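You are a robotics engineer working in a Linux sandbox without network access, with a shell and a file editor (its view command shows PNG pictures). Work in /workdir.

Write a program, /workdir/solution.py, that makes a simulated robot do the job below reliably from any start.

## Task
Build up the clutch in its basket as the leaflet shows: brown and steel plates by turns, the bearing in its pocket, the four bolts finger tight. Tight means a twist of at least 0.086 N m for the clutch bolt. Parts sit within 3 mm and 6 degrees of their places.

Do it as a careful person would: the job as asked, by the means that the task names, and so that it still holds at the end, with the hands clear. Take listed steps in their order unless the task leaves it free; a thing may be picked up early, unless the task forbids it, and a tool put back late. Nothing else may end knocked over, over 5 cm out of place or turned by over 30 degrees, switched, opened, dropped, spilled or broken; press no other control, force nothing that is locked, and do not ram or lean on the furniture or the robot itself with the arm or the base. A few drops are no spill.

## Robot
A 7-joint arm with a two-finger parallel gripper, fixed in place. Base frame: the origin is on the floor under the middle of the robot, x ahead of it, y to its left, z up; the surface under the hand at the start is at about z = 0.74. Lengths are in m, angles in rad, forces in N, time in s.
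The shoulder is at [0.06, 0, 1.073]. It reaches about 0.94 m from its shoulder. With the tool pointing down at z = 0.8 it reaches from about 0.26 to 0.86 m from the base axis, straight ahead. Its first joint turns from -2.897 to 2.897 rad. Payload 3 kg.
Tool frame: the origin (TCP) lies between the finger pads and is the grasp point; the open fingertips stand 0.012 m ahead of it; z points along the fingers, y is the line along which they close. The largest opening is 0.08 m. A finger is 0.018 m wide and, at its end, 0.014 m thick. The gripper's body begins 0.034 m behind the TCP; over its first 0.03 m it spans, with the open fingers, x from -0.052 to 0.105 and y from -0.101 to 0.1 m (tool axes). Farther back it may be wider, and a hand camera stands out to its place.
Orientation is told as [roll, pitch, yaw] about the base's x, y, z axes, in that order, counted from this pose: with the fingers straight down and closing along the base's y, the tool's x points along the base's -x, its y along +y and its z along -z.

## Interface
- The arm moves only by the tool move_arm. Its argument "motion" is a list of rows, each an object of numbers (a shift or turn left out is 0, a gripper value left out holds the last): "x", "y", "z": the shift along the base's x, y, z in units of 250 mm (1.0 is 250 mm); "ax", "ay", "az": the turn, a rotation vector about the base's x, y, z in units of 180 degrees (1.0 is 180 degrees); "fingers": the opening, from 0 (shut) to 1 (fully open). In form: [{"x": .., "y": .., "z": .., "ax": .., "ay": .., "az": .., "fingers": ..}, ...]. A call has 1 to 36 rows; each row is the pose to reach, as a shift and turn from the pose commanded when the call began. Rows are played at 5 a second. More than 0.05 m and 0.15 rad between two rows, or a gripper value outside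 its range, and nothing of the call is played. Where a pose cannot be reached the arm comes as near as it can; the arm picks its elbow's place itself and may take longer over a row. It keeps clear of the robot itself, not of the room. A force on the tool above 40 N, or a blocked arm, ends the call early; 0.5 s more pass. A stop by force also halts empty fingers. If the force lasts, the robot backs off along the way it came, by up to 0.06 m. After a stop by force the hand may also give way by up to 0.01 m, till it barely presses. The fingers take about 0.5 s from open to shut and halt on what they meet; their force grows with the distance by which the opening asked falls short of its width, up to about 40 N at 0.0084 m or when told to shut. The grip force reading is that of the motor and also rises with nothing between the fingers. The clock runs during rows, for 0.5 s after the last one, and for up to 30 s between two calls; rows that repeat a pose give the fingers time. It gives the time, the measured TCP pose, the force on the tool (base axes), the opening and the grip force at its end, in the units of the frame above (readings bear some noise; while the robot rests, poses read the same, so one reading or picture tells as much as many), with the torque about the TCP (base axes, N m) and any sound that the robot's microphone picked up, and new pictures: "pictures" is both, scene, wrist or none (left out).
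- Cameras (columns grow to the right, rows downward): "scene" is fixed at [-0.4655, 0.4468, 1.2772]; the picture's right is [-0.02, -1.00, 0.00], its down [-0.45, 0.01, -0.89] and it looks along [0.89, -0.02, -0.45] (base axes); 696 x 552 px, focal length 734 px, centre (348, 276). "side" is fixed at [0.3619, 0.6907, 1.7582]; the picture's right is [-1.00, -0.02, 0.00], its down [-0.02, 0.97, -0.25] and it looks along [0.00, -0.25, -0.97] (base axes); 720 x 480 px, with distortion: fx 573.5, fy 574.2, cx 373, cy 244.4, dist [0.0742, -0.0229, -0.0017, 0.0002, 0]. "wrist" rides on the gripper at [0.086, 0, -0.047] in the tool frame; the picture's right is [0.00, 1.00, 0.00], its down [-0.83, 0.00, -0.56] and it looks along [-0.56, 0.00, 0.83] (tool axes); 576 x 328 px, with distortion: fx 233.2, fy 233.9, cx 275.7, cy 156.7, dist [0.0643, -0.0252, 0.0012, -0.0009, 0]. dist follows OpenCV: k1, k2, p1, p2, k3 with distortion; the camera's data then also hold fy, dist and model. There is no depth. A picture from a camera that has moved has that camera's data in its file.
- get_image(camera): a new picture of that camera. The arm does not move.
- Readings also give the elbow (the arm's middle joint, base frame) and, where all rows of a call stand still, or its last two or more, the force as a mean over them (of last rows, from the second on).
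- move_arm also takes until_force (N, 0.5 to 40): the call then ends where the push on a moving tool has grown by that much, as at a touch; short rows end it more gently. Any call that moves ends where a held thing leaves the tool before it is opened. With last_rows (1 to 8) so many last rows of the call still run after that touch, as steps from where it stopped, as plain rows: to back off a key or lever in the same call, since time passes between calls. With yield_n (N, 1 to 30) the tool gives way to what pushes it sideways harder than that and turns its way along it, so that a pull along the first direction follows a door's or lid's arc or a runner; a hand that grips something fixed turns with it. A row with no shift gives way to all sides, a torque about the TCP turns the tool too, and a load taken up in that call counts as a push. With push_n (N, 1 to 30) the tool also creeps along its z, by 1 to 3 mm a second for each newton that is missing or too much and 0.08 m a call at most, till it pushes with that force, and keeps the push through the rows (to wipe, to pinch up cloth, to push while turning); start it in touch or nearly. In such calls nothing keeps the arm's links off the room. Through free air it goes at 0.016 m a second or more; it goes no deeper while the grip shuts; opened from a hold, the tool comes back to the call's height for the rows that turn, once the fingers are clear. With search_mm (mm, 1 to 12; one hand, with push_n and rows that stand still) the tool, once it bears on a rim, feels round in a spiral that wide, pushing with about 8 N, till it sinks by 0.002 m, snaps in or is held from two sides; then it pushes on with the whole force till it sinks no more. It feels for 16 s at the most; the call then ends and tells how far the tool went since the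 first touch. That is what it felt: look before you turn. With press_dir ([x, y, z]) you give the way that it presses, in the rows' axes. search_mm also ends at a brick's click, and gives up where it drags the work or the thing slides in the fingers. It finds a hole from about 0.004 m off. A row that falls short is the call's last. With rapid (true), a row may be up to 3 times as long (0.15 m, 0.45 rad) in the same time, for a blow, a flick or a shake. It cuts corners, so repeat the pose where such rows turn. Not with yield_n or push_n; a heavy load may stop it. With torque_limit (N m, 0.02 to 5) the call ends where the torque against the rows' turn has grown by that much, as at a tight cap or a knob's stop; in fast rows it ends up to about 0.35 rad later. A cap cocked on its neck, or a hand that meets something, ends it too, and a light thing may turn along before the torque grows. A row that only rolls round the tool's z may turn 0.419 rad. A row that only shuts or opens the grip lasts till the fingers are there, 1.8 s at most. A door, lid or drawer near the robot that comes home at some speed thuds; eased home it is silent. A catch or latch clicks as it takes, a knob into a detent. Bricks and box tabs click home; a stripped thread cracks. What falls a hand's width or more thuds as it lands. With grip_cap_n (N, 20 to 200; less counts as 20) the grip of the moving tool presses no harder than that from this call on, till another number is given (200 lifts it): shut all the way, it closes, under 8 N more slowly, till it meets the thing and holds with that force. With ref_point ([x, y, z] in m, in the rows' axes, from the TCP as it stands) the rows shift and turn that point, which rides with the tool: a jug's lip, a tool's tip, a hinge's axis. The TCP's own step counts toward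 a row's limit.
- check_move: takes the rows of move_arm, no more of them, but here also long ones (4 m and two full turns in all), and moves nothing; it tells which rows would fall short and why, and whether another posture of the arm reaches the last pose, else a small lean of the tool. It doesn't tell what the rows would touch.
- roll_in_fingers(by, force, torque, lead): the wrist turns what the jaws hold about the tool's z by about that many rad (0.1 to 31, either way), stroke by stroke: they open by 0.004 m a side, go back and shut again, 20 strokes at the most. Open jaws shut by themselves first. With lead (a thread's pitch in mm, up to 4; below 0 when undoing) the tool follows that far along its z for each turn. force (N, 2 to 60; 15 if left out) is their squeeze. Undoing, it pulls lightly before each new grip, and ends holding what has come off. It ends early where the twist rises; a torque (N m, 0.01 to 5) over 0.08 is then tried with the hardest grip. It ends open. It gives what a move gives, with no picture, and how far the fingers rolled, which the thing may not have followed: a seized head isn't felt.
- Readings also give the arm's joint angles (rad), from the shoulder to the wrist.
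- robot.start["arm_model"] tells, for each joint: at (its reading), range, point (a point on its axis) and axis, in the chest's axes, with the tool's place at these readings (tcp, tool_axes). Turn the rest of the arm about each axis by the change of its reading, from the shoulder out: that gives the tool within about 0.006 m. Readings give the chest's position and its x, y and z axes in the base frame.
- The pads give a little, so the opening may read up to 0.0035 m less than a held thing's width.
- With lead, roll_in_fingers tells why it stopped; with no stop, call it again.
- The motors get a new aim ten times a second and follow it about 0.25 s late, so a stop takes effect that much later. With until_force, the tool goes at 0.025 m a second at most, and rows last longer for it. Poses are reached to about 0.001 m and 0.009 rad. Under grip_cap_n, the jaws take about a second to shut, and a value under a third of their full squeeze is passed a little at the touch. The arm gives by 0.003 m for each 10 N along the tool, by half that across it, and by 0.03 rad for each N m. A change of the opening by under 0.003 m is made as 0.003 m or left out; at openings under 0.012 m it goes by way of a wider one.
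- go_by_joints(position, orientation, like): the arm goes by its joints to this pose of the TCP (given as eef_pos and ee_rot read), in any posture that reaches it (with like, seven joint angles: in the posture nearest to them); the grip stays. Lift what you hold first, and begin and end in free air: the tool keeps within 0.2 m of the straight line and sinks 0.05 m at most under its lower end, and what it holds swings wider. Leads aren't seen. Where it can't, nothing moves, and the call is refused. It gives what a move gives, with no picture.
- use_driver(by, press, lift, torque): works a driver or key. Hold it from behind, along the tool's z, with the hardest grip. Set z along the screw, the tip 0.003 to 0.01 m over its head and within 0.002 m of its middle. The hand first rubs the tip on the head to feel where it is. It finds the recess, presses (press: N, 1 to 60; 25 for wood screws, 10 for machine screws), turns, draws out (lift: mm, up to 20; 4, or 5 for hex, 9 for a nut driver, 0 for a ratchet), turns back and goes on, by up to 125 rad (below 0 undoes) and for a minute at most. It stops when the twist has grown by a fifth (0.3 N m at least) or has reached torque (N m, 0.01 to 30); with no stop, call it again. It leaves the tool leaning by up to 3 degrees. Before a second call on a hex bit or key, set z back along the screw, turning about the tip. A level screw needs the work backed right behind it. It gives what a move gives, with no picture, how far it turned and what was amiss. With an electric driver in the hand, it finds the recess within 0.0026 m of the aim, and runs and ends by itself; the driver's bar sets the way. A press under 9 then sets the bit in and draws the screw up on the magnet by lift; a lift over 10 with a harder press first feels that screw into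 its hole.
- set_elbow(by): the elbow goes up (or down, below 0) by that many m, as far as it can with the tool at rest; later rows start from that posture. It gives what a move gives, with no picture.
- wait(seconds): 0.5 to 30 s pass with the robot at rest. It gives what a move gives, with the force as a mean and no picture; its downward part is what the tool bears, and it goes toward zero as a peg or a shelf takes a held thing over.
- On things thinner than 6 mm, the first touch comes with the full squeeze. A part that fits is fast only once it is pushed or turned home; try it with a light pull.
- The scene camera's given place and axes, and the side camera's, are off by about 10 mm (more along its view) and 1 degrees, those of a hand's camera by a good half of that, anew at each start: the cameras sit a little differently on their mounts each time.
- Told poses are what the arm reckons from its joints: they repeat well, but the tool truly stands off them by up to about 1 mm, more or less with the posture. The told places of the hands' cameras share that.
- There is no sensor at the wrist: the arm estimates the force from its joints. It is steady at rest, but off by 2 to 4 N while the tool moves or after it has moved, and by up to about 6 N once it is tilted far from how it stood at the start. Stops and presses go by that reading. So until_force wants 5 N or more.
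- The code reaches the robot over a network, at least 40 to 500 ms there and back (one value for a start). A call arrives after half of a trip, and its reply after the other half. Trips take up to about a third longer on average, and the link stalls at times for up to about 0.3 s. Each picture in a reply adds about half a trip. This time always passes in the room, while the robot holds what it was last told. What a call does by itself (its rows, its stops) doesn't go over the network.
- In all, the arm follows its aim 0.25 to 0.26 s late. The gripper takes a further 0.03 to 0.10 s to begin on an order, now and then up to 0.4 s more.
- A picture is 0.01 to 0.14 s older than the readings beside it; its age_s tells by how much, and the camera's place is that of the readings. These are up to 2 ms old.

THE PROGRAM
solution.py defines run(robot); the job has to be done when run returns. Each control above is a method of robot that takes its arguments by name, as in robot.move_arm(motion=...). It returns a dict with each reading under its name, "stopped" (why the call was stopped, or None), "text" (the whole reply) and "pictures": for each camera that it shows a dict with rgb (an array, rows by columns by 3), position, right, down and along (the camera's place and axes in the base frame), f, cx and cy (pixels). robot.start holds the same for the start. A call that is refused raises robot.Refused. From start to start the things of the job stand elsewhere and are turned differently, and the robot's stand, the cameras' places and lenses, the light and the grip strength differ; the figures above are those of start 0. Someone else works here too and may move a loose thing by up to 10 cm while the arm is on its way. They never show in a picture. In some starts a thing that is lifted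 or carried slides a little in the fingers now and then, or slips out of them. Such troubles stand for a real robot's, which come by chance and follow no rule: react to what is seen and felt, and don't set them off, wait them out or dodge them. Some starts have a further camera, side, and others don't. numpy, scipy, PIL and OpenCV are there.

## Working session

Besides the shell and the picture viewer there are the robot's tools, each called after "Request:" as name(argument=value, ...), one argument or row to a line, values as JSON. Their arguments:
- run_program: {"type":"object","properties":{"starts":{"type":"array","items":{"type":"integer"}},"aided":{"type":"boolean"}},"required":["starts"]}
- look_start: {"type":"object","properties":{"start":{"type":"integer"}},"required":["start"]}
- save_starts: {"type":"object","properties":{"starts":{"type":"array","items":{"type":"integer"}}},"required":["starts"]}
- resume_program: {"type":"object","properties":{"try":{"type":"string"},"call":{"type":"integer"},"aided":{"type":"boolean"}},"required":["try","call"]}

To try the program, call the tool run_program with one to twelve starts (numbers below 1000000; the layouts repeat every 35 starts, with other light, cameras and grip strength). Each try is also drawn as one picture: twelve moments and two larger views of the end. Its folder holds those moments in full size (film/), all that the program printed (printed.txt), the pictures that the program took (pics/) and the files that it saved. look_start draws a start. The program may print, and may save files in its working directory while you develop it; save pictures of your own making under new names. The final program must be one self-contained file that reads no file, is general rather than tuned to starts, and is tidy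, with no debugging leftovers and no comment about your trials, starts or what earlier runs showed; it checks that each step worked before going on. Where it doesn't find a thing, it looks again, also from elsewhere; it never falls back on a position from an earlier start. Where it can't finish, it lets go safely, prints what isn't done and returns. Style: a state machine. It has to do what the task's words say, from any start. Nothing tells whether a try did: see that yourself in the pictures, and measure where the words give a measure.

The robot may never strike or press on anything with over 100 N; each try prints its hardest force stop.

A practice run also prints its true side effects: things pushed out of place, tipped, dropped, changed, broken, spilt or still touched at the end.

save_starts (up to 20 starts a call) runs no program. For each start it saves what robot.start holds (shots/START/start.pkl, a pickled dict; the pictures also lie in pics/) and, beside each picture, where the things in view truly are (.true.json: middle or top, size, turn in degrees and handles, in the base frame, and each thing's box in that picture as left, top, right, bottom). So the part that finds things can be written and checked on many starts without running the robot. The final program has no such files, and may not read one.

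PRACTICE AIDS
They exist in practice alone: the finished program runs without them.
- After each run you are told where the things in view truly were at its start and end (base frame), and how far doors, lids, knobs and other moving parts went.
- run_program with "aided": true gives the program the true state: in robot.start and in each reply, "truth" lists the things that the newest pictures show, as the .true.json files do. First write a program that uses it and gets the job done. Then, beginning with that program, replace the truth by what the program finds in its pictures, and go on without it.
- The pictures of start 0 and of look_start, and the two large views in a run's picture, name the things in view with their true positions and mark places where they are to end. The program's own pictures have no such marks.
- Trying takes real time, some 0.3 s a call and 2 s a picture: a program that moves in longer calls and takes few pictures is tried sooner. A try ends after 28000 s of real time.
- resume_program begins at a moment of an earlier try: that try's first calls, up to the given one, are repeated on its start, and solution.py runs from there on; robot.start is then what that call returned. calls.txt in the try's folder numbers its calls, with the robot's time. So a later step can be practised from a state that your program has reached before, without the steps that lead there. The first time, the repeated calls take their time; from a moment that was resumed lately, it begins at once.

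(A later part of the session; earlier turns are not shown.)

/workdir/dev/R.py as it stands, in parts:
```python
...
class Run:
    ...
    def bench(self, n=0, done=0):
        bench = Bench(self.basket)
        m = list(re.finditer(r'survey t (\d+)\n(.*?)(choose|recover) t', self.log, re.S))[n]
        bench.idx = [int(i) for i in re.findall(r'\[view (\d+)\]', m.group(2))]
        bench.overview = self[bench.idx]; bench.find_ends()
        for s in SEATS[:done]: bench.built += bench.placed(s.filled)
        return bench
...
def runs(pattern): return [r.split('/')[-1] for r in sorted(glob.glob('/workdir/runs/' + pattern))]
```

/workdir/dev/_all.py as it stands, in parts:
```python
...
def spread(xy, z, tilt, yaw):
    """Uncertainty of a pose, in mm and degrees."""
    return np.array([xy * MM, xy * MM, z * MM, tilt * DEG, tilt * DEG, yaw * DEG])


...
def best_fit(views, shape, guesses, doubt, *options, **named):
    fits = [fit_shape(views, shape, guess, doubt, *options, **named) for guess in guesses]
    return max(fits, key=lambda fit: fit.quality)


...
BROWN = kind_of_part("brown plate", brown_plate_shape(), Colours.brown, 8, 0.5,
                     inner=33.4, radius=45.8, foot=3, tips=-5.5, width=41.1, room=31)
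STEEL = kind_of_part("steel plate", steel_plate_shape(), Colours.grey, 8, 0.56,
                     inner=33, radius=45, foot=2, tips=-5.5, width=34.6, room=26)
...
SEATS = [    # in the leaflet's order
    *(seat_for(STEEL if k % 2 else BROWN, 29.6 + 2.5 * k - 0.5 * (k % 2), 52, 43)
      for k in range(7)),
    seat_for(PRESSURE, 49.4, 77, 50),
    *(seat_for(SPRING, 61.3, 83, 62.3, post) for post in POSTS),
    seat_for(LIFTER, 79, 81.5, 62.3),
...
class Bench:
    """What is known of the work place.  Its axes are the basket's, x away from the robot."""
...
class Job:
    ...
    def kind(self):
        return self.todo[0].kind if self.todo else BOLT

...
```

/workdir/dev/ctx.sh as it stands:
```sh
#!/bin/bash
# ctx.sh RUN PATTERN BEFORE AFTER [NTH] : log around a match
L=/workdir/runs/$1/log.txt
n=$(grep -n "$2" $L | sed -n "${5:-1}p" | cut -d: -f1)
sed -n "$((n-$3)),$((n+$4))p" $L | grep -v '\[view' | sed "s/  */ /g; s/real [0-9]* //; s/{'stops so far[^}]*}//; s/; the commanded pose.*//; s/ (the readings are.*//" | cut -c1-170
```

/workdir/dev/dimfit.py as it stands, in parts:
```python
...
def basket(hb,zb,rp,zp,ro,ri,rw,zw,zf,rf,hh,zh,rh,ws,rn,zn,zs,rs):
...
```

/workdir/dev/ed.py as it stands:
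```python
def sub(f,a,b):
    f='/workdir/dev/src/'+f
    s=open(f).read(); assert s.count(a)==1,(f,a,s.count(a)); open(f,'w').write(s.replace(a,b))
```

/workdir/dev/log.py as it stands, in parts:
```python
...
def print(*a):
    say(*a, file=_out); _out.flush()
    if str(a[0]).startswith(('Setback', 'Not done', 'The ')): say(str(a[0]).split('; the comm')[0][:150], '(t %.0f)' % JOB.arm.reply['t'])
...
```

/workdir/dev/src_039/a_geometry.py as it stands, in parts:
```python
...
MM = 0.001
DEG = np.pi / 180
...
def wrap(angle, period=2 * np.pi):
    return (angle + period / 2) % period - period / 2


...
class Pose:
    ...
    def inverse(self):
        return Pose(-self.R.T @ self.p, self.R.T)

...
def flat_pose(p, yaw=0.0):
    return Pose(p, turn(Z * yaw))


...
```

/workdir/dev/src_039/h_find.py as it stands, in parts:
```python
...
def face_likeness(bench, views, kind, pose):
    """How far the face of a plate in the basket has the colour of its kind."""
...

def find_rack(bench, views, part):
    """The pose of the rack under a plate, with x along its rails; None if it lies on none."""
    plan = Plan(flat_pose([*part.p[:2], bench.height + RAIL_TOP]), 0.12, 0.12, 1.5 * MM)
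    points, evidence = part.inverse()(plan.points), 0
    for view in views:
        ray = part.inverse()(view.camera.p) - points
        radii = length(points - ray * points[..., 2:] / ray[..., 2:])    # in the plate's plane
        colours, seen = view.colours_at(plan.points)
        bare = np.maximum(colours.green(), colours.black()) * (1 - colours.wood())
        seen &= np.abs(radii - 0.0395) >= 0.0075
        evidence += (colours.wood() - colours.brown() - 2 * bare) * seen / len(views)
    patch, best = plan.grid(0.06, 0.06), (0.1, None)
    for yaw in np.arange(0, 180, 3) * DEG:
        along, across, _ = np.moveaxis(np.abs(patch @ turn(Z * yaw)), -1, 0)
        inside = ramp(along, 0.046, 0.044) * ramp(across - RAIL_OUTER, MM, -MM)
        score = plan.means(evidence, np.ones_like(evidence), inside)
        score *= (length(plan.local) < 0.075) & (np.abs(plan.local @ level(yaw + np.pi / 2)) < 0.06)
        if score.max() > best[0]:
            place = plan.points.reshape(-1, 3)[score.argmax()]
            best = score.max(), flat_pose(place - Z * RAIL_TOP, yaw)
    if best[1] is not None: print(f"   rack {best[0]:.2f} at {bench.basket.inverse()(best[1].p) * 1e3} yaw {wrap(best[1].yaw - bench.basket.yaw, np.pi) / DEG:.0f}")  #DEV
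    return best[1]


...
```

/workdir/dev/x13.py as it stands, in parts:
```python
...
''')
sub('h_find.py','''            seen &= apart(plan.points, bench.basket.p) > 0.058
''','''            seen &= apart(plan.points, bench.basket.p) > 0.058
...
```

```bash
cd /workdir/dev; grep -n "searched" ../runs/039_start116/log.txt; ./ctx.sh 039_start116 'searched' 22 40 2; sed -n 105,130p ../runs/039_start116/calls.txt
```

```text
135:   searched, part at [-0.26 -0.18 49.65]
242:   searched, part at [ 0.51  0.22 50.55]
 rack 0.46 at [ -53.73 -227.01 0. ] yaw 0
 grasp cost 1.33 own 0.70 final True twist 22 lean 13 r 744 yaw 0 room 26 obstruction 0.00 tips 1.7
pick t 379
 [t 387.0 n20 p [742.2 297.2 789.6] err [-0.1 0. 0.1 -4.1 -2.5 1. ] F [0.5, -0.6, -0.1, 0.06] w 25.9 g 0 ]
 hover q 0.82 n 153 moved [-0.29 -0.05 0.2 0.21 -1.96 -1.08]
 [t 391.2 n12 p [741.5 297.4 759.9] err [-0.7 0.2 0.3 0. 0. 0. ] F [0.4, -0.1, 1.3, 0.09] w 25.9 g 0 ]
 [t 397.4 n2 p [741.5 297.4 760. ] err [-0.7 0.2 0.4 0. 0. 0. ] F [0.5, 0.0, 1.4, 0.1] w 37.2 g 0 ]
 [t 399.2 n4 p [741.7 297.5 785.3] err [-0.5 0.3 0.7 0. 0. 0. ] F [-0.8, 0.4, 0.2, 0.01] w 37.2 g 0 ]
carry t 399
 release at [ 0. 0. 48.6], twist 1 lean 0 w 37.2
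 [t 406.2 n27 p [561.2 482. 841.8] err [-0.3 0.1 -0. 1.1 3.7 -3.3] F [-0.4, -0.9, -0.7, 0.0] w 37.2 g 0 ]
check_hold t 406
 hold same 0.67 n 120 other 0.67 n 120 [-0.06 0.15 -0.19 1.19 1.1 2.08]
 in hand q 0.67 n 120 moved [-0.07 0.15 -0.17 1.18 0.9 2.05] slide 0.2
set_in t 406
 off by [-0.39 0.29 0.15 -0.38 3.52 -5.31]
 [t 411.2 n17 p [561.4 482. 816.2] err [ 0.2 0. 19.4 -1.4 -1.4 0. ] F [-1.3, -0.1, 2.0, 0.09] w 37.2 g 0 stopped in row 11: the force on the tool changed by as much as wa
 part at [ 0.05 0.34 68.15]
 [t 416.2 n3 p [561.8 482.2 798.6] err [ 0.4 0.2 -17.6 4.9 -2.1 1. ] F [0.0, -0.4, 1.9, -0.09] w 37.2 g 0 stopped in row 3: it sank and bears again, or is held from two s
 searched, part at [ 0.51 0.22 50.55]
 [t 417.8 n2 p [561.9 481.9 797.8] err [ 0.1 -0.3 -0.8 -1.4 -1.4 0. ] F [0.5, -0.6, 1.5, -0.1] w 24.0 g 0 ]
 [t 420.2 n7 p [561.5 481.9 853.7] err [-0.3 -0.3 -0.9 -1.4 -1.4 0. ] F [-1.0, -0.5, 0.8, -0.06] w 24.0 g 0 ]
verify t 420
 [t 422.8 n5 p [551.8 474. 858.9] err [ 0.4 -0.1 -0.2 -0.1 -2.8 0.6] F [-0.5, -0.4, 0.0, 0.0] w 79.9 g 0 ]
 seated q 0.48 n 129 off [-0.22 -0.48 1.29 1.78 -0.58 -0.38]
 face 1.00 n 37
choose t 423
 measure brown plate q 0.77 at [-146.16 221.95 12.74] tilt 0.3
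 measure brown plate q 0.73 at [125.14 219.75 13.26] tilt 0.3
 measure brown plate q 0.78 at [-17.59 220.59 13.48] tilt 0.6
 measure brown plate q 0.19 at [ 55.63 208.26 3.17] tilt 0.0
 measure brown plate q 0.20 at [ 34.16 275.75 2.83] tilt 0.1
 measure brown plate q 0.17 at [-79. 200.19 3.52] tilt 0.1
 measure brown plate q 0.18 at [-80.07 238.02 12.91] tilt 0.2
examine t 423
 [t 435.2 n15 p [314.2 568.1 821.6] err [-0.4 -0.3 0. -0.2 2. -5.5] F [-2.1, 0.4, -0.7, -0.11] w 79.9 g 0 ]
 [t 439.2 n9 p [300.3 536.5 821.6] err [ 0.3 0.5 0. -0.8 -1.8 2.6] F [-0.5, 0.6, -0.4, -0.03] w 79.9 g 0 ]
 measure brown plate q 0.80 at [-146.72 221.82 13.45] tilt 0.2
plan t 439
 rack 0.33 at [-125.5 221.83 0. ] yaw 0
 grasp cost 0.57 own 0.00 final True twist 69 lean 0 r 587 yaw 90 room 31 obstruction 0.00 tips 7.9
pick t 439
 [t 445.9 n14 p [300.7 534.7 783.7] err [-0.4 -0.5 -0.4 1.9 -1.9 2.4] F [-0.9, -0.1, 0.5, -0.01] w 30.7 g 0 ]
 hover q 0.80 n 142 moved [ 0.74 -0.28 -0.24 1.01 0.79 -2.06]
 [t 448.4 n4 p [301.8 534.3 783.6] err [ 0.1 -0.4 -0.1 -0.7 0.7 -0.3] F [-0.7, 0.3, 0.7, -0.03] w 30.7 g 0 ]
 [t 450.2 n4 p [302.3 536.1 783.8] err [ 0.6 0.4 0.1 -0.7 0.7 0. ] F [-1.5, -0.6, 0.3, -0.09] w 30.7 g 0 ]
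 [t 451.9 n4 p [302.1 535.1 784.1] err [ 0.4 0.4 0.4 0. -0. -0.3] F [-0.7, 0.0, 0.0, -0.06] w 30.7 g 0 ]
 [t 454.9 n10 p [301.7 535.2 759.6] err [ 0. 0.5 -0.1 0. -0. -0.3] F [0.0, -0.6, 0.6, -0.05] w 30.7 g 0 ]
 [t 461.1 n2 p [301.8 535.2 759.7] err [ 0.1 0.5 0. 0. -0. -0.3] F [0.0, -0.6, 0.5, -0.04] w 43.0 g 0 ]
 [t 463.0 n4 p [302.1 535. 784.7] err [ 0.4 0.3 0. 0. -0. -0.3] F [0.2, 0.9, -0.6, 0.0] w 43.0 g 0 ]
carry t 463
 release at [ 0. 0. 50.6], twist 1 lean 0 w 43.0
 [t 470.9 n31 p [561.9 482.6 840.9] err [ 0. 0.4 -0.1 -0.8 4.4 -0.3] F [-1.1, -1.0, 0.0, -0.03] w 43.0 g 0 ]
check_hold t 471
105 241.0 s check_move
106 243.0 s move_arm
107 243.4 s get_image
108 244.4 s check_move
109 248.9 s move_arm
110 249.5 s get_image
111 250.7 s check_move
112 257.4 s move_arm
113 257.9 s get_image
114 260.4 s wait
115 262.0 s move_arm
116 262.6 s check_move
117 264.6 s move_arm
118 265.1 s get_image
119 266.0 s check_move
120 270.3 s move_arm
121 270.8 s get_image
122 271.8 s check_move
123 278.5 s move_arm
124 279.1 s get_image
125 279.9 s check_move
126 284.2 s move_arm
127 284.7 s get_image
128 285.4 s check_move
129 288.2 s move_arm
130 288.7 s get_image
```

```bash
cd /workdir/dev; ./ctx.sh 039_start116 'searched' 10 45 1; sed -n 92,106p ../runs/039_start116/calls.txt; grep -h "n3 p" ../runs/03[6-9]*/log.txt | grep -i -E "sank|felt|sink|rim" | sed "s/  */ /g; s/real [0-9]* //" | cut -c1-330 | tail -30
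```

```text
 hold same 0.67 n 120 other 0.67 n 120 [-0.21 0.13 -0.06 0.99 1.93 1.36]
 in hand q 0.67 n 120 moved [-0.21 0.14 -0.05 0.97 1.85 1.36] slide 0.3
set_in t 195
 [t 198.1 n4 p [562.6 481.8 840.3] err [ 0.8 -0.2 0. -0.2 -1.4 -9. ] F [-0.3, 0.6, 0.2, 0.0] w 37.2 g 0 ]
 [t 199.8 n4 p [561.5 481.9 840.4] err [ 0.7 -0.1 0.1 -0.2 -1.4 -8.7] F [-0.7, 0.2, 0.5, -0.02] w 37.2 g 0 ]
 off by [-0.53 -0.22 -0.14 4.11 2.03 -0.24]
 [t 203.1 n17 p [561.6 482. 814.9] err [ 0.8 0. 18.6 1.2 -9.9 -10.8] F [-0.9, 0.3, 0.8, -0.02] w 37.2 g 0 stopped in row 12: the force on the tool changed by as much as w
 part at [-0.33 0.22 67.95]
 [t 221.9 n3 p [561.9 481.7 796.6] err [ 0.3 -0.3 -18.3 8.4 -4.4 -42. ] F [8.5, 12.8, 3.7, -0.05] w 37.2 g 0 {'the tool went since the first touch': [0.0001, -0.0002, 0.0
 searched, part at [-0.26 -0.18 49.65]
 [t 223.4 n2 p [562. 478. 796.7] err [ 0.1 -3.7 0.1 -8.4 1.7 6.9] F [4.9, 2.1, 7.1, 0.09] w 24.5 g 1 ]
 [t 225.0 n7 p [561.1 477.8 798.1] err [ -0.8 -3.9 -54.5 -8.7 16.6 16.1] F [3.3, 3.5, -2.4, 0.02] w 24.0 g 0 stopped in row 3: the force on the tool passed its limit at 4
Setback: the hand was stopped on its way up: stopped in row 3: the force on the tool passed its limit at 40 N
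recover t 225
 [t 228.5 n7 p [560.9 478. 800.9] err [ -0.2 0.2 -53.2 7.2 5.5 7. ] F [1.9, 3.4, -2.7, 0.02] w 24.0 g 0 stopped in row 3: the force on the tool passed its limit at 40 N
Setback: the hand was stopped on its way up: stopped in row 3: the force on the tool passed its limit at 40 N
recover t 228
 [t 232.3 n7 p [560.7 478.1 800.4] err [ -0.2 0.1 -56.4 4.3 5.6 7. ] F [5.0, 3.7, -4.1, 0.07] w 24.2 g 0 stopped in row 3: the force on the tool passed its limit at 50 N
Setback: the hand was stopped on its way up: stopped in row 3: the force on the tool passed its limit at 50 N
recover t 232
 [t 236.1 n7 p [560.2 478.6 800.9] err [ -0.6 0.6 -56. 4.3 4.2 8. ] F [2.1, -0.2, -3.4, 0.02] w 24.2 g 1 stopped in row 4: the force on the tool passed its limit at 52 N
Setback: the hand was stopped on its way up: stopped in row 4: the force on the tool passed its limit at 52 N
recover t 236
 [t 240.5 n7 p [561.3 478.7 856.1] err [ 0.3 -0.1 -0.3 0. 0. 0. ] F [-0.8, 1.1, 0.8, 0.01] w 24.2 g 0 ]
verify t 240
 [t 243.0 n5 p [551.9 473.4 859.2] err [ 0.5 -0.7 0.1 4.9 -5. 0.6] F [-0.3, -0.3, 0.7, 0.0] w 79.9 g 0 ]
 seated q 0.62 n 146 off [-0.29 -0.37 14.98 0.01 -0.72 -3.2 ]
 face 0.96 n 34
 [t 248.9 n17 p [553.6 492.5 859.4] err [-0.2 0.2 0.3 2.2 4.9 2.4] F [-0.5, 0.3, -0.1, -0.05] w 79.9 g 0 ]
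 seated q 0.58 n 290 off [-0.33 -0.23 14.64 1.96 -0.32 3.1 ]
 face 0.94 n 72
 [t 257.4 n29 p [569.5 471.9 858.7] err [-0.1 0.2 -0.4 1.4 -1.4 -1.2] F [0.5, -0.4, 1.1, 0.07] w 79.9 g 0 ]
 seated q 0.60 n 434 off [-0.19 -0.32 14.44 2.28 1.39 6.72]
 face 0.94 n 109
Setback: the steel plate does not sit in its place
recover t 257
 [t 262.0 n3 p [569.7 472.1 873.9] err [ 0.2 0.2 0.2 1.4 -1.4 0. ] F [-0.4, -1.4, -0.6, -0.08] w 79.9 g 0 ]
search_basket t 262
 [t 264.6 n5 p [576.6 464.4 881.9] err [ 0.3 -0.2 -0.1 1.4 -1.4 -1.2] F [-1.2, 0.1, -0.3, -0.03] w 79.9 g 0 ]
 [t 270.3 n17 p [578.5 496.8 882.2] err [-0.5 0.1 0.2 -6.4 -3.4 -0.8] F [-0.8, -0.2, -0.1, 0.0] w 79.9 g 0 ]
 [t 278.5 n29 p [544.7 467. 881.8] err [ 0.4 -0.3 -0.2 0. 0. 2.6] F [0.1, 0.0, -0.1, 0.03] w 79.9 g 0 ]
 [t 284.2 n17 p [547. 499.9 882.3] err [-0. 0.6 0.3 0.1 5.7 -2.6] F [-0.3, 0.0, 0.2, 0.08] w 79.9 g 0 ]
 [t 288.2 n9 p [585.6 458.5 878.5] err [-0.6 -0. -0.3 -2.5 -6. 0.9] F [0.3, 0.9, 1.0, 0.1] w 79.9 g 0 ]
 stray steel plate q 0.29 n 619 at [-1.06 2.97 62.99] tilt 36.2
survey t 288
 [t 297.3 n16 p [301.7 522. 844.2] err [ 0.4 -0.5 0.1 4.6 3.4 -1.9] F [-0.8, 0.5, 0.6, 0.01] w 79.9 g 0 ]
92 199.8 s move_arm
93 203.1 s move_arm
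94 221.9 s move_arm
95 223.4 s move_arm
96 225.0 s move_arm
97 227.1 s wait
98 228.5 s move_arm
99 230.5 s wait
100 232.3 s move_arm
101 234.3 s wait
102 236.1 s move_arm
103 238.1 s wait
104 240.5 s move_arm
105 241.0 s check_move
106 243.0 s move_arm
 [t 328.1 n3 p [687.9 42.7 796.4] err [ -0.5 -0.5 -17.7 9. -0. -1. ] F [0.0, 1.8, 3.2, 0.24] w 35.9 g 0 stopped in row 3: it sank and bears again, or is held from two sides; the commanded pose is now the measured one {'the tool went since the first touch': [-0.0004, -0.0006, -0.0176], 'stopped in row 3': 'it sank and bears again
 [t 613.9 n3 p [385.2 490.5 815.4] err [ -1.6 1.7 -28.7 -10.4 0.3 0. ] F [-0.8, -0.8, 1.3, 0.22] w 16.0 g 28 stopped in row 3: it sank and bears again, or is held from two sides; the commanded pose is now the measured one {'the tool went since the first touch': [-0.0012, 0.0018, -0.0142], 'stopped in row 3': 'it sank and bears a
 [t 157.6 n3 p [421.5 480.5 796.4] err [ 0.3 -0.7 -19. 0. 4.2 -0. ] F [0.7, -0.3, -0.2, 0.17] w 35.6 g 0 stopped in row 3: it sank and bears again, or is held from two sides; the commanded pose is now the measured one {'the tool went since the first touch': [0.0002, -0.0007, -0.0187], 'stopped in row 3': 'it sank and bears again
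 [t 759.7 n3 p [421.4 481.4 834.7] err [-0.5 -2. -3.4 14. 2.9 -7.5] F [1.6, -0.1, -0.6, -0.17] w 24.4 g 31 stopped in row 3: it sank and bears again, or is held from two sides; the commanded pose is now the measured one {'the tool went since the first touch': [-0.0007, -0.0021, -0.0035], 'stopped in row 3': 'it sank and bears ag
 [t 129.1 n3 p [384.8 446.3 795.9] err [ 0.7 -0.5 -18.8 -2.2 7.8 -0. ] F [0.1, -0.2, 0.0, -0.03] w 35.9 g 0 stopped in row 3: it sank and bears again, or is held from two sides; the commanded pose is now the measured one {'the tool went since the first touch': [0.0007, -0.0007, -0.0186], 'stopped in row 3': 'it sank and bears ag
 [t 210.4 n3 p [384.9 446.1 796.3] err [ -0.5 -0.5 -18.2 -0.7 10.6 2. ] F [1.8, -0.9, 0.2, -0.13] w 35.9 g 0 stopped in row 3: it sank and bears again, or is held from two sides; the commanded pose is now the measured one {'the tool went since the first touch': [-0.0006, -0.0004, -0.0183], 'stopped in row 3': 'it sank and bears 
 [t 300.5 n3 p [384.9 445.4 796. ] err [ -0.5 -0.9 -18.4 -4.9 2.1 -1. ] F [0.5, -1.6, 1.9, -0.1] w 35.9 g 0 stopped in row 3: it sank and bears again, or is held from two sides; the commanded pose is now the measured one {'the tool went since the first touch': [-0.0002, -0.0007, -0.0181], 'stopped in row 3': 'it sank and bears a
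 [t 153.1 n3 p [456.1 375.2 796.4] err [ 0.5 -0.7 -17.2 6.4 13.4 -3. ] F [1.3, 0.6, -2.0, 0.01] w 36.8 g 0 stopped in row 3: it sank and bears again, or is held from two sides; the commanded pose is now the measured one {'the tool went since the first touch': [0.0006, -0.0007, -0.0174], 'stopped in row 3': 'it sank and bears aga
 [t 249.4 n3 p [421. 481.3 796.6] err [ 0.5 -0.5 -18.8 7.1 2.9 -3. ] F [0.9, -0.7, -1.1, 0.11] w 36.3 g 0 stopped in row 3: it sank and bears again, or is held from two sides; the commanded pose is now the measured one {'the tool went since the first touch': [0.0004, -0.0007, -0.0187], 'stopped in row 3': 'it sank and bears agai
 [t 367.7 n3 p [420.5 481.8 796.7] err [ 0.2 0. -17.9 -0.7 7.8 -0. ] F [2.6, -0.2, 0.3, 0.21] w 36.3 g 0 stopped in row 3: it sank and bears again, or is held from two sides; the commanded pose is now the measured one {'the tool went since the first touch': [0.0002, -0.0003, -0.018], 'stopped in row 3': 'it sank and bears again,
 [t 300.3 n3 p [350.6 551.3 796.4] err [ 0.4 -0.6 -19.1 0. 0. 0. ] F [0.0, 3.6, 0.1, 0.19] w 34.6 g 0 stopped in row 3: it sank and bears again, or is held from two sides; the commanded pose is now the measured one {'the tool went since the first touch': [0.0001, -0.0004, -0.0192], 'stopped in row 3': 'it sank and bears again, o
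 [t 714.1 n3 p [562.2 480.1 831.9] err [-0.8 -1.5 -3.6 10.6 -6.4 3. ] F [1.8, -0.9, -0.7, -0.01] w 24.4 g 29 stopped in row 3: it sank and bears again, or is held from two sides; the commanded pose is now the measured one {'the tool went since the first touch': [-0.001, -0.0017, -0.0004], 'stopped in row 3': 'it sank and bears a
 [t 282.1 n3 p [527.4 516.6 796.4] err [ 0.7 -0.5 -17.6 -9.2 3.5 -2. ] F [0.0, 0.5, 1.3, 0.02] w 36.8 g 0 stopped in row 3: it sank and bears again, or is held from two sides; the commanded pose is now the measured one {'the tool went since the first touch': [0.0005, -0.0006, -0.0176], 'stopped in row 3': 'it sank and bears agai
 [t 411.5 n3 p [527.2 516.5 796.3] err [ 0. -0.6 -17.8 -6.4 2.1 0. ] F [-0.4, 0.1, 2.6, 0.11] w 36.8 g 0 stopped in row 3: it sank and bears again, or is held from two sides; the commanded pose is now the measured one {'the tool went since the first touch': [0.0002, -0.0006, -0.018], 'stopped in row 3': 'it sank and bears again,
 [t 254.3 n3 p [687.1 -7.6 796.5] err [ -0.8 -0.1 -17.5 8. -6. 1. ] F [-1.7, 0.3, 0.7, 0.14] w 36.4 g 0 stopped in row 3: it sank and bears again, or is held from two sides; the commanded pose is now the measured one {'the tool went since the first touch': [-0.0008, -0.0001, -0.0176], 'stopped in row 3': 'it sank and bears again
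 [t 296.9 n3 p [385.2 516.6 796.2] err [ -0.6 -0.5 -19.1 -0.7 -3.5 0. ] F [-0.6, -1.3, 2.1, 0.06] w 35.1 g 0 stopped in row 3: it sank and bears again, or is held from two sides; the commanded pose is now the measured one {'the tool went since the first touch': [-0.0007, -0.0007, -0.0191], 'stopped in row 3': 'it sank and bears 
 [t 600.3 n3 p [385.4 517. 833.6] err [-0.3 -2.3 -3.6 12. -2. 2.3] F [-0.4, 2.0, 0.2, 0.23] w 24.6 g 28 stopped in row 3: it sank and bears again, or is held from two sides; the commanded pose is now the measured one {'the tool went since the first touch': [-0.0003, -0.0021, -0.0022], 'stopped in row 3': 'it sank and bears again
 [t 142.8 n3 p [385.1 586.9 796.4] err [ -0.8 -0.4 -17.8 1.4 1.4 -2. ] F [-0.1, 0.0, 0.8, 0.1] w 36.2 g 0 stopped in row 3: it sank and bears again, or is held from two sides; the commanded pose is now the measured one {'the tool went since the first touch': [-0.0007, -0.0003, -0.0178], 'stopped in row 3': 'it sank and bears aga
 [t 572.3 n3 p [384.7 613.3 815. ] err [ -0.4 -0.9 -29.2 6.3 3.7 2. ] F [-1.0, -0.2, 1.5, -0.05] w 16.0 g 37 stopped in row 3: it sank and bears again, or is held from two sides; the commanded pose is now the measured one {'the tool went since the first touch': [-0.0011, 0.0004, -0.0006], 'hardest press of base, trunk or arm so 
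 [t 416.2 n3 p [561.8 482.2 798.6] err [ 0.4 0.2 -17.6 4.9 -2.1 1. ] F [0.0, -0.4, 1.9, -0.09] w 37.2 g 0 stopped in row 3: it sank and bears again, or is held from two sides; the commanded pose is now the measured one {'the tool went since the first touch': [0.0004, -0.0001, -0.0176], 'stopped in row 3': 'it sank and bears agai
 [t 219.1 n3 p [456.4 516.6 796.4] err [ -0.5 -0.1 -17.2 -3.5 -3.5 2. ] F [-1.1, 0.7, -1.2, 0.08] w 34.7 g 0 stopped in row 3: it sank and bears again, or is held from two sides; the commanded pose is now the measured one {'the tool went since the first touch': [-0.0007, -0.0003, -0.0172], 'stopped in row 3': 'it sank and bears 
 [t 371.1 n3 p [455.9 516.8 796.7] err [ -0.7 0. -16.8 -7.8 7.7 2. ] F [-0.5, 0.1, -1.3, 0.09] w 34.7 g 0 stopped in row 3: it sank and bears again, or is held from two sides; the commanded pose is now the measured one {'the tool went since the first touch': [-0.0006, -0.0002, -0.017], 'stopped in row 3': 'it sank and bears agai
 [t 744.4 n3 p [456.1 516.8 832.9] err [-0.3 -2. -0.4 14. 1.9 -5.3] F [-0.2, -0.3, 0.3, 0.08] w 24.8 g 25 stopped in row 3: it sank and bears again, or is held from two sides; the commanded pose is now the measured one {'the tool went since the first touch': [-0.0003, -0.0026, -0.0023], 'stopped in row 3': 'it sank and bears aga
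 [t 132.8 n3 p [455.9 446.2 796.2] err [ -0.8 0.3 -17.9 1.4 -1.4 -0. ] F [-0.4, 0.2, 0.5, 0.08] w 34.7 g 0 stopped in row 3: it sank and bears again, or is held from two sides; the commanded pose is now the measured one {'the tool went since the first touch': [-0.0007, 0.0001, -0.0179], 'stopped in row 3': 'it sank and bears aga
 [t 217.4 n3 p [456.1 445.5 796.4] err [ -0.7 -0.3 -18.3 -5.7 -1.4 -0. ] F [0.7, -0.3, -0.1, 0.03] w 34.7 g 0 stopped in row 3: it sank and bears again, or is held from two sides; the commanded pose is now the measured one {'the tool went since the first touch': [-0.0007, -0.0004, -0.0184], 'stopped in row 3': 'it sank and bears
 [t 141.3 n3 p [455.7 517.2 796.6] err [ 0. -0.5 -18.9 -4.9 -2.1 2. ] F [-1.1, -0.4, -0.8, -0.01] w 36.4 g 0 stopped in row 3: it sank and bears again, or is held from two sides; the commanded pose is now the measured one {'the tool went since the first touch': [0.0, -0.0007, -0.0186], 'stopped in row 3': 'it sank and bears agai
 [t 179.6 n3 p [348.8 482. 796.8] err [ -0.9 -0.2 -17.8 4.9 -5. -10. ] F [-0.2, 0.1, 1.6, 0.17] w 36.2 g 0 stopped in row 3: it sank and bears again, or is held from two sides; the commanded pose is now the measured one {'the tool went since the first touch': [-0.0007, -0.0004, -0.0178], 'stopped in row 3': 'it sank and bears ag
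 [t 295.5 n3 p [420.9 481.6 796.2] err [ 0.5 -0.6 -18. 0. 2.8 -10. ] F [-0.9, -0.2, 0.6, -0.02] w 35.3 g 0 stopped in row 3: it sank and bears again, or is held from two sides; the commanded pose is now the measured one {'the tool went since the first touch': [0.0002, -0.0007, -0.0179], 'stopped in row 3': 'it sank and bears aga
 [t 595.0 n3 p [419.3 482.5 831.3] err [ 0. 1.4 -4.6 -3.5 -3.6 6. ] F [-1.8, -2.3, 1.5, 0.12] w 24.5 g 28 stopped in row 3: it sank and bears again, or is held from two sides; the commanded pose is now the measured one {'the tool went since the first touch': [-0.0003, 0.0012, -0.0042], 'stopped in row 3': 'it sank and bears agai
 [t 275.3 n3 p [385.7 516.4 796.2] err [ -0.2 -0.5 -18.2 -5. 2.1 -2. ] F [0.6, -0.2, 1.2, 0.04] w 35.1 g 0 stopped in row 3: it sank and bears again, or is held from two sides; the commanded pose is now the measured one {'the tool went since the first touch': [-0.0003, -0.0005, -0.0181], 'stopped in row 3': 'it sank and bears ag
```

```bash
cd /workdir/dev; cat R.py; cat show.py; cat ed.py; cat drop.py dropcfg.py; sed -n 1,115p src/a_geometry.py | grep -n "def \|class " ; grep -n "def best_fit" -A12 src/d_vision.py; grep -n "def fit_shape" -A45 src/d_vision.py
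```

```text
# lazy access to a run's views
from S import *
import re, sys, _all
class Run:
    def __init__(self, name):
        d = pickle.load(open('/workdir/runs/%s/log.pkl' % name, 'rb'))
        self.L = d['views']; self.basket = flat_pose(d['extra'][0], d['extra'][1])
        self.log = open('/workdir/runs/%s/log.txt' % name).read()
    def __getitem__(self, i):
        if not isinstance(i, int): return [self[k] for k in i]
        p = dict(self.L[i]); p['rgb'] = cv2.imdecode(p['jpg'], cv2.IMREAD_COLOR)
        return mkview(p, Pose(*p['mount']))
    def bench(self, n=0, done=0):
        bench = Bench(self.basket)
        m = list(re.finditer(r'survey t (\d+)\n(.*?)(choose|recover) t', self.log, re.S))[n]
        bench.idx = [int(i) for i in re.findall(r'\[view (\d+)\]', m.group(2))]
        bench.overview = self[bench.idx]; bench.find_ends()
        for s in SEATS[:done]: bench.built += bench.placed(s.filled)
        return bench
    def truth(self, i, key):
        t = self.L[i]['truth']; t = t if isinstance(t, list) else sum((list(v) for v in t.values()), [])
        return [((self.basket.inverse()(np.array(x['centre'])) * 1e3).round(1), x.get('tilt', 0)) for x in t if key in x['name']]
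def runs(pattern): return [r.split('/')[-1] for r in sorted(glob.glob('/workdir/runs/' + pattern))]
# show.py RUN:view:x,y,z ... : crops round a point of the basket's frame
from R import *
ims=[]; c={}
for a in sys.argv[1:]:
    run,idx,p=a.split(':'); r=c.setdefault(run,None) or Run(run); c[run]=r
    for i in idx.split(','):
        v=r[int(i)]; P=r.basket(np.array(list(map(float,p.split(','))))*MM); d=length(v.camera.p-P)
        k=3.6*d/0.15; im=np.clip(up(v.rgb,k)*min(1.6,100/np.exp(v.reference[1])),0,255).astype(np.uint8); q=v.project(P[None])[0]*k
        im=cv2.getRectSubPix(im,(560,480),(float(q[0]),float(q[1]))); im=cv2.resize(im,(420,360),interpolation=cv2.INTER_AREA)
        cv2.putText(im,run[9:]+' #'+i,(3,18),0,.6,(255,255,0),2); ims.append(im)
save('a',grid(ims,min(4,len(ims))))
def sub(f,a,b):
    f='/workdir/dev/src/'+f
    s=open(f).read(); assert s.count(a)==1,(f,a,s.count(a)); open(f,'w').write(s.replace(a,b))
import random
_follow = Pilot.follow
RNG = None
def _tell(job, tag):
    truth = LOG[-1]['truth']
    if not truth: return
    truth = truth if isinstance(truth, list) else sum((list(v) for v in truth.values()), [])
    key = job.kind.name.split()[0].replace('brown', 'friction')
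    for x in truth:
        p = job.bench.basket.inverse()(np.array(x['centre'])) * 1e3
        if key in x['name'] and (job.kind in (LIFTER, BEARING, PRESSURE) or length(p[:2]) < 120):
            print('   TRUTH', tag, x['name'], p.round(), 'tilt', x.get('tilt', 0))
def follow(self, path, opening):
    global RNG
    job = JOB
    RNG = RNG or random.Random(int(job.bench.basket.p[0] * 1e6) + SEED)
    if len(self.load) and job.seat is not None and DROPS.get(job.kind.name, 0) > 0 and self.arm.asked == job.grasp.shut:
        far = [apart((p @ job.grasp.hold).p, job.bench.basket.p) for p in path]
        rows = [k for k, d in enumerate(far) if NEAR < d < FAR and k < 30]
        if rows:
            DROPS[job.kind.name] -= 1
            k = RNG.choice(rows); arm = self.arm
            poses = (path + path[-1:] * 3)[:k + 3]
            w = arm.opening + (-0.012 if job.grasp.shut else 0.012)
            motion = [dict(r, fingers=(w if n > k else job.grasp.shut) / OPEN) for n, r in enumerate(rows_through(arm.aim, poses))]
            arm.call('move_arm', motion=motion)
            arm.play([arm.aim] * 5, job.grasp.shut)
            print('DROP %s at %.0f mm' % (job.kind.name, far[k] * 1e3))
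            job.setbacks = 0; job.avoid = []
            raise Setback('dropped for a test')
    return _follow(self, path, opening)
Pilot.follow = follow
for _name in ('verify', 'search_basket', 'examine'):
    def _wrapped(self, _f=getattr(Job, _name), _n=_name):
        kind = self.kind
        try: return _f(self)
        finally:
            if self.setbacks and kind is self.kind: _tell(self, _n)
    _wrapped.__name__ = _name
    setattr(Job, _name, _wrapped)
_choose = Job.choose
def choose(self):
    if len(SEATS) - len(self.todo) >= STOP_AT: return self.finish
    return _choose(self)
Job.choose = choose
DROPS={'lifter plate':3,'bearing':2,'spring':2,'bolt':2}; SEED=2; NEAR,FAR=0.02,0.25; STOP_AT=99
24:def turn(vector):
28:def turn_vector(matrix):
32:def length(vector):
36:def unit(vector):
40:def wrap(angle, period=2 * np.pi):
44:def heading(vector):
48:def level(angle):
53:def angle_between(a, b):
57:def swing(a, b):
62:def apart(a, b):
67:class Pose:
70:    def __init__(self, p=(0, 0, 0), R=np.eye(3)):
74:    def __matmul__(self, other):
77:    def __call__(self, points):
80:    def inverse(self):
83:    def shifted(self, shift):
86:    def nudged(self, step):
89:    def spun(self, angle):
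93:    def step_from(self, other):
97:    def axis(self):
101:    def yaw(self):
105:    def tilt(self):
109:def flat_pose(p, yaw=0.0):
113:def hand_turn(yaw, lean=0.0):
204:def best_fit(views, shape, guesses, doubt, *options, **named):
205-    fits = [fit_shape(views, shape, guess, doubt, *options, **named) for guess in guesses]
206-    return max(fits, key=lambda fit: fit.quality)
207-
208-
209-def slide_onto_edges(view, shape, guess, reach, covers=()):
210-    """Shifts a pose across the view, by up to `reach` pixels, to where its outline fits best."""
211-    _, pixels, normals, _ = seen_outline(view, shape, guess, covers)
212-    if not len(pixels):
213-        return guess
214-    channels = np.log(cv2.GaussianBlur(view.rgb, (0, 0), 1.2) + 20) @ EDGE_CHANNELS.T
215-    slopes = [slope.astype(np.float32) for slope in np.gradient(channels, axis=(1, 0))]
216-    steps = np.arange(-reach, reach + 0.1, 1.5)
187:def fit_shape(views, shape, guess, doubt, reaches=(5, 3, 2, 1.5), covers=(), colour=None):
188-    """Moves a shape from `guess`, which is uncertain by `doubt`, onto the edges in the views."""
189-    pose, prior = guess, np.diag(doubt ** -2.0)
190-    for reach in reaches:
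191-        found = [find_edges(view, shape, pose, reach, covers, colour) for view in views]
192-        merits = np.concatenate([edges.weights for edges in found])
193-        for tolerance in reach * np.array([1.0, 0.6, 0.4, 0.4]):
194-            errors = np.concatenate([edges.errors(pose) for edges in found])
195-            slopes = np.concatenate([edges.slopes(pose) for edges in found])
196-            weights = merits / (1 + (errors / tolerance) ** 2) ** 2 / (0.5 * reach) ** 2
197-            information = slopes.T @ (slopes * weights[:, None])
198-            pull = slopes.T @ (weights * errors) - prior @ pose.step_from(guess)
199-            pose = pose.nudged(np.linalg.solve(information + prior, pull))
200-    quality = np.sum(merits * np.exp(-0.5 * (errors / 0.7) ** 2)) / max(len(merits), 20)
201-    return Fit(pose, float(quality), len(merits), information)
202-
203-
204-def best_fit(views, shape, guesses, doubt, *options, **named):
205-    fits = [fit_shape(views, shape, guess, doubt, *options, **named) for guess in guesses]
206-    return max(fits, key=lambda fit: fit.quality)
207-
208-
209-def slide_onto_edges(view, shape, guess, reach, covers=()):
210-    """Shifts a pose across the view, by up to `reach` pixels, to where its outline fits best."""
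211-    _, pixels, normals, _ = seen_outline(view, shape, guess, covers)
212-    if not len(pixels):
213-        return guess
214-    channels = np.log(cv2.GaussianBlur(view.rgb, (0, 0), 1.2) + 20) @ EDGE_CHANNELS.T
215-    slopes = [slope.astype(np.float32) for slope in np.gradient(channels, axis=(1, 0))]
216-    steps = np.arange(-reach, reach + 0.1, 1.5)
217-    shifts = np.array(list(itertools.product(steps, steps)))
218-    rise = length(sum(view.sample(slope, shifts[:, None] + pixels) * normals[:, [axis]]
219-                      for axis, slope in enumerate(slopes)))
220-    best = shifts[np.argmax(np.mean(rise / (rise + 0.04), axis=1))]
221-    depth = view.camera.inverse()(guess(shape.points.mean(axis=0)))[2]
222-    return guess.shifted(view.camera.R[:, :2] @ (best / view.focal * depth))
223-
224-
225-class Plan:
226-    """A level grid of points in the room, on which pictures are compared with stencils."""
227-
228-    def __init__(self, frame, half_x, half_y, cell):
229-        self.frame, self.cell = frame, cell
230-        self.local = self.grid(half_x, half_y)
231-        self.points = frame(self.local)
232-
```

```bash
cd /workdir/dev; sed -n 67,115p src/a_geometry.py; cat > e1.py <<'EOF'
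from ed import sub
sub('h_find.py', '''def find_rack(bench, views, part):''', '''def find_caught(bench, views, kind):
    """The fit of a plate that lies on the basket's teeth or posts; None if there is none."""
    guesses = [bench.basket @ flat_pose(Z * height * MM, yaw * DEG)
               for height in (46, 49.5, 53, 68) for yaw in range(0, 45, 9)]
    fit = best_fit(views, kind.shape, guesses, spread(2, 1.5, 2, 6), (4, 2, 1.5), bench.covers[3:])
    print(f"   caught q {fit.quality:.2f} n {fit.count} at {bench.basket.inverse()(fit.pose.p) * 1e3} tilt {fit.pose.tilt / DEG:.1f} yaw {wrap(fit.pose.yaw - bench.basket.yaw, np.pi / 4) / DEG:.0f}")  #DEV
    found = fit.quality > 0.8 * kind.quality and face_likeness(bench, views, kind, fit.pose) > 0.6
    return fit if found else None


def find_rack(bench, views, part):''')
EOF
python3 e1.py; cat S.py | head -20; cat > z1.py <<'EOF'
from R import *
import time
r = Run('039_start116'); b = r.bench(0, 3)
m = re.search(r'search_basket t 262\n(.*?)survey t', r.log, re.S)
idx = [int(i) for i in re.findall(r'\[view (\d+)\]', m.group(1))]
t=time.time(); print(idx, find_caught(b, r[idx], STEEL), time.time()-t); print(find_caught(b, r[idx], BROWN))
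for name in runs('039*') + runs('038*'):
    r = Run(name); b = Bench(r.basket)
    ms = list(re.finditer(r'verify t (\d+)\n(.*?)(choose|recover) t', r.log, re.S))[:6]
    print(name)
    for k, m in enumerate(ms):
        idx = [int(i) for i in re.findall(r'\[view (\d+)\]', m.group(2))]
        f = find_caught(b, r[idx], SEATS[k+1].kind)
        if f is not None: print('  !!!', k)
EOF
python3 build.py log.py >/dev/null; timeout 560 python3 z1.py > z1.out; head -12 z1.out; grep caught z1.out | awk '{print $3}' | sort -n | tail -15 | tr '\n' ' '; grep -B2 '!!!' z1.out; grep face z1.out | awk '{print $2}' | sort -n | tail | tr '\n' ' '
```

```text
class Pose:
    """A rigid placement.  pose @ pose chains them, pose(points) places points."""

    def __init__(self, p=(0, 0, 0), R=np.eye(3)):
        self.p = np.array(p, float)
        self.R = np.array(R, float)

    def __matmul__(self, other):
        return Pose(self(other.p), self.R @ other.R)

    def __call__(self, points):
        return np.asarray(points) @ self.R.T + self.p

    def inverse(self):
        return Pose(-self.R.T @ self.p, self.R.T)

    def shifted(self, shift):
        return Pose(self.p + shift, self.R)

    def nudged(self, step):
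        return Pose(self.p + step[:3], turn(step[3:]) @ self.R)

    def spun(self, angle):
        """Turned about its own z axis."""
        return Pose(self.p, self.R @ turn(Z * angle))

    def step_from(self, other):
        return np.r_[self.p - other.p, turn_vector(self.R @ other.R.T)]

    @property
    def axis(self):
        return self.R[:, 2]

    @property
    def yaw(self):
        return heading(self.R[:, 0])

    @property
    def tilt(self):
        return angle_between(self.axis, Z)


def flat_pose(p, yaw=0.0):
    return Pose(p, turn(Z * yaw))


def hand_turn(yaw, lean=0.0):
    """Tool axes: fingers down, the camera facing `yaw`; lean > 0 raises the camera."""
    return turn(Z * yaw) @ np.diag([-1.0, 1.0, -1.0]) @ turn(Y * lean)
from common import *
import build
open('/workdir/dev/_all.py','w').write(build.source())
from _all import *
np.set_printoptions(suppress=True,linewidth=170,precision=2)
NOM=Pose([.086,0,-.0479],np.array([[0,1,0],[-.827,0,-.5622],[-.5622,0,.827]]).T)
def mkview(p,mount): return View(p,Pose(p['p'],p['R']),p['w'],mount)
def draw(view,items,k=3,size=None,gain=1.0,centre=None):
    im=np.clip(up(view.rgb,k)*gain,0,255).astype(np.uint8); allp=[]
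    for n,(shape,pose) in enumerate(items):
        _,px,nr,b=seen_outline(view,shape,pose); allp.append(px)
        for q,m in zip(px,nr):
            c=(q+.5)*k-.5; t=np.array([m[1],-m[0]])*1.5
            cv2.line(im,tuple(((c-t)*16).astype(int)),tuple(((c+t)*16).astype(int)),[(255,255,0),(0,255,255),(255,0,255)][n%3],1,cv2.LINE_AA,4)
    if size:
        a=allp[0] if len(allp[0]) else view.project(items[0][1].p)[None]; c=((a.min(0)+a.max(0))/2 if centre is None else view.project(centre))*k
        im=cv2.getRectSubPix(im,(size,size),(float(round(c[0]))+.5,float(round(c[1]))+.5))
    return im
   caught q 0.82 n 710 at [-0.32  0.05 45.75] tilt 0.0 yaw -6
   face 1.00 n 223
[30, 31, 32, 33, 34] Fit(pose=<_all.Pose object at 0x7f160c30d6d0>, quality=0.82000286453399, count=710, information=array([[ 6.46e+08,  2.67e+07,  1.40e+07, -1.60e+05, -3.54e+06,  4.01e+05],
       [ 2.67e+07,  6.41e+08, -1.11e+07,  3.46e+06, -4.08e+04, -5.61e+05],
       [ 1.40e+07, -1.11e+07,  2.35e+08,  8.91e+04, -1.41e+05,  2.01e+05],
       [-1.60e+05,  3.46e+06,  8.91e+04,  1.67e+05, -5.89e+03,  4.83e+02],
       [-3.54e+06, -4.08e+04, -1.41e+05, -5.89e+03,  1.65e+05,  2.67e+03],
       [ 4.01e+05, -5.61e+05,  2.01e+05,  4.83e+02,  2.67e+03,  3.54e+05]])) 0.734041690826416
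   caught q 0.49 n 556 at [-0.24  0.41 45.57] tilt 0.6 yaw 18
   face 0.00 n 221
None
039_start113
0.56 0.57 0.58 0.59 0.59 0.60 0.61 0.61 0.62 0.63 0.64 0.64 0.64 0.65 0.82    caught q 0.58 n 215 at [ 0.28 -0.04 41.59] tilt 0.6 yaw 0
   face 0.99 n 88
  !!! 5
0.16 0.16 0.19 0.20 0.21 0.22 0.35 0.52 0.99 1.00 
```

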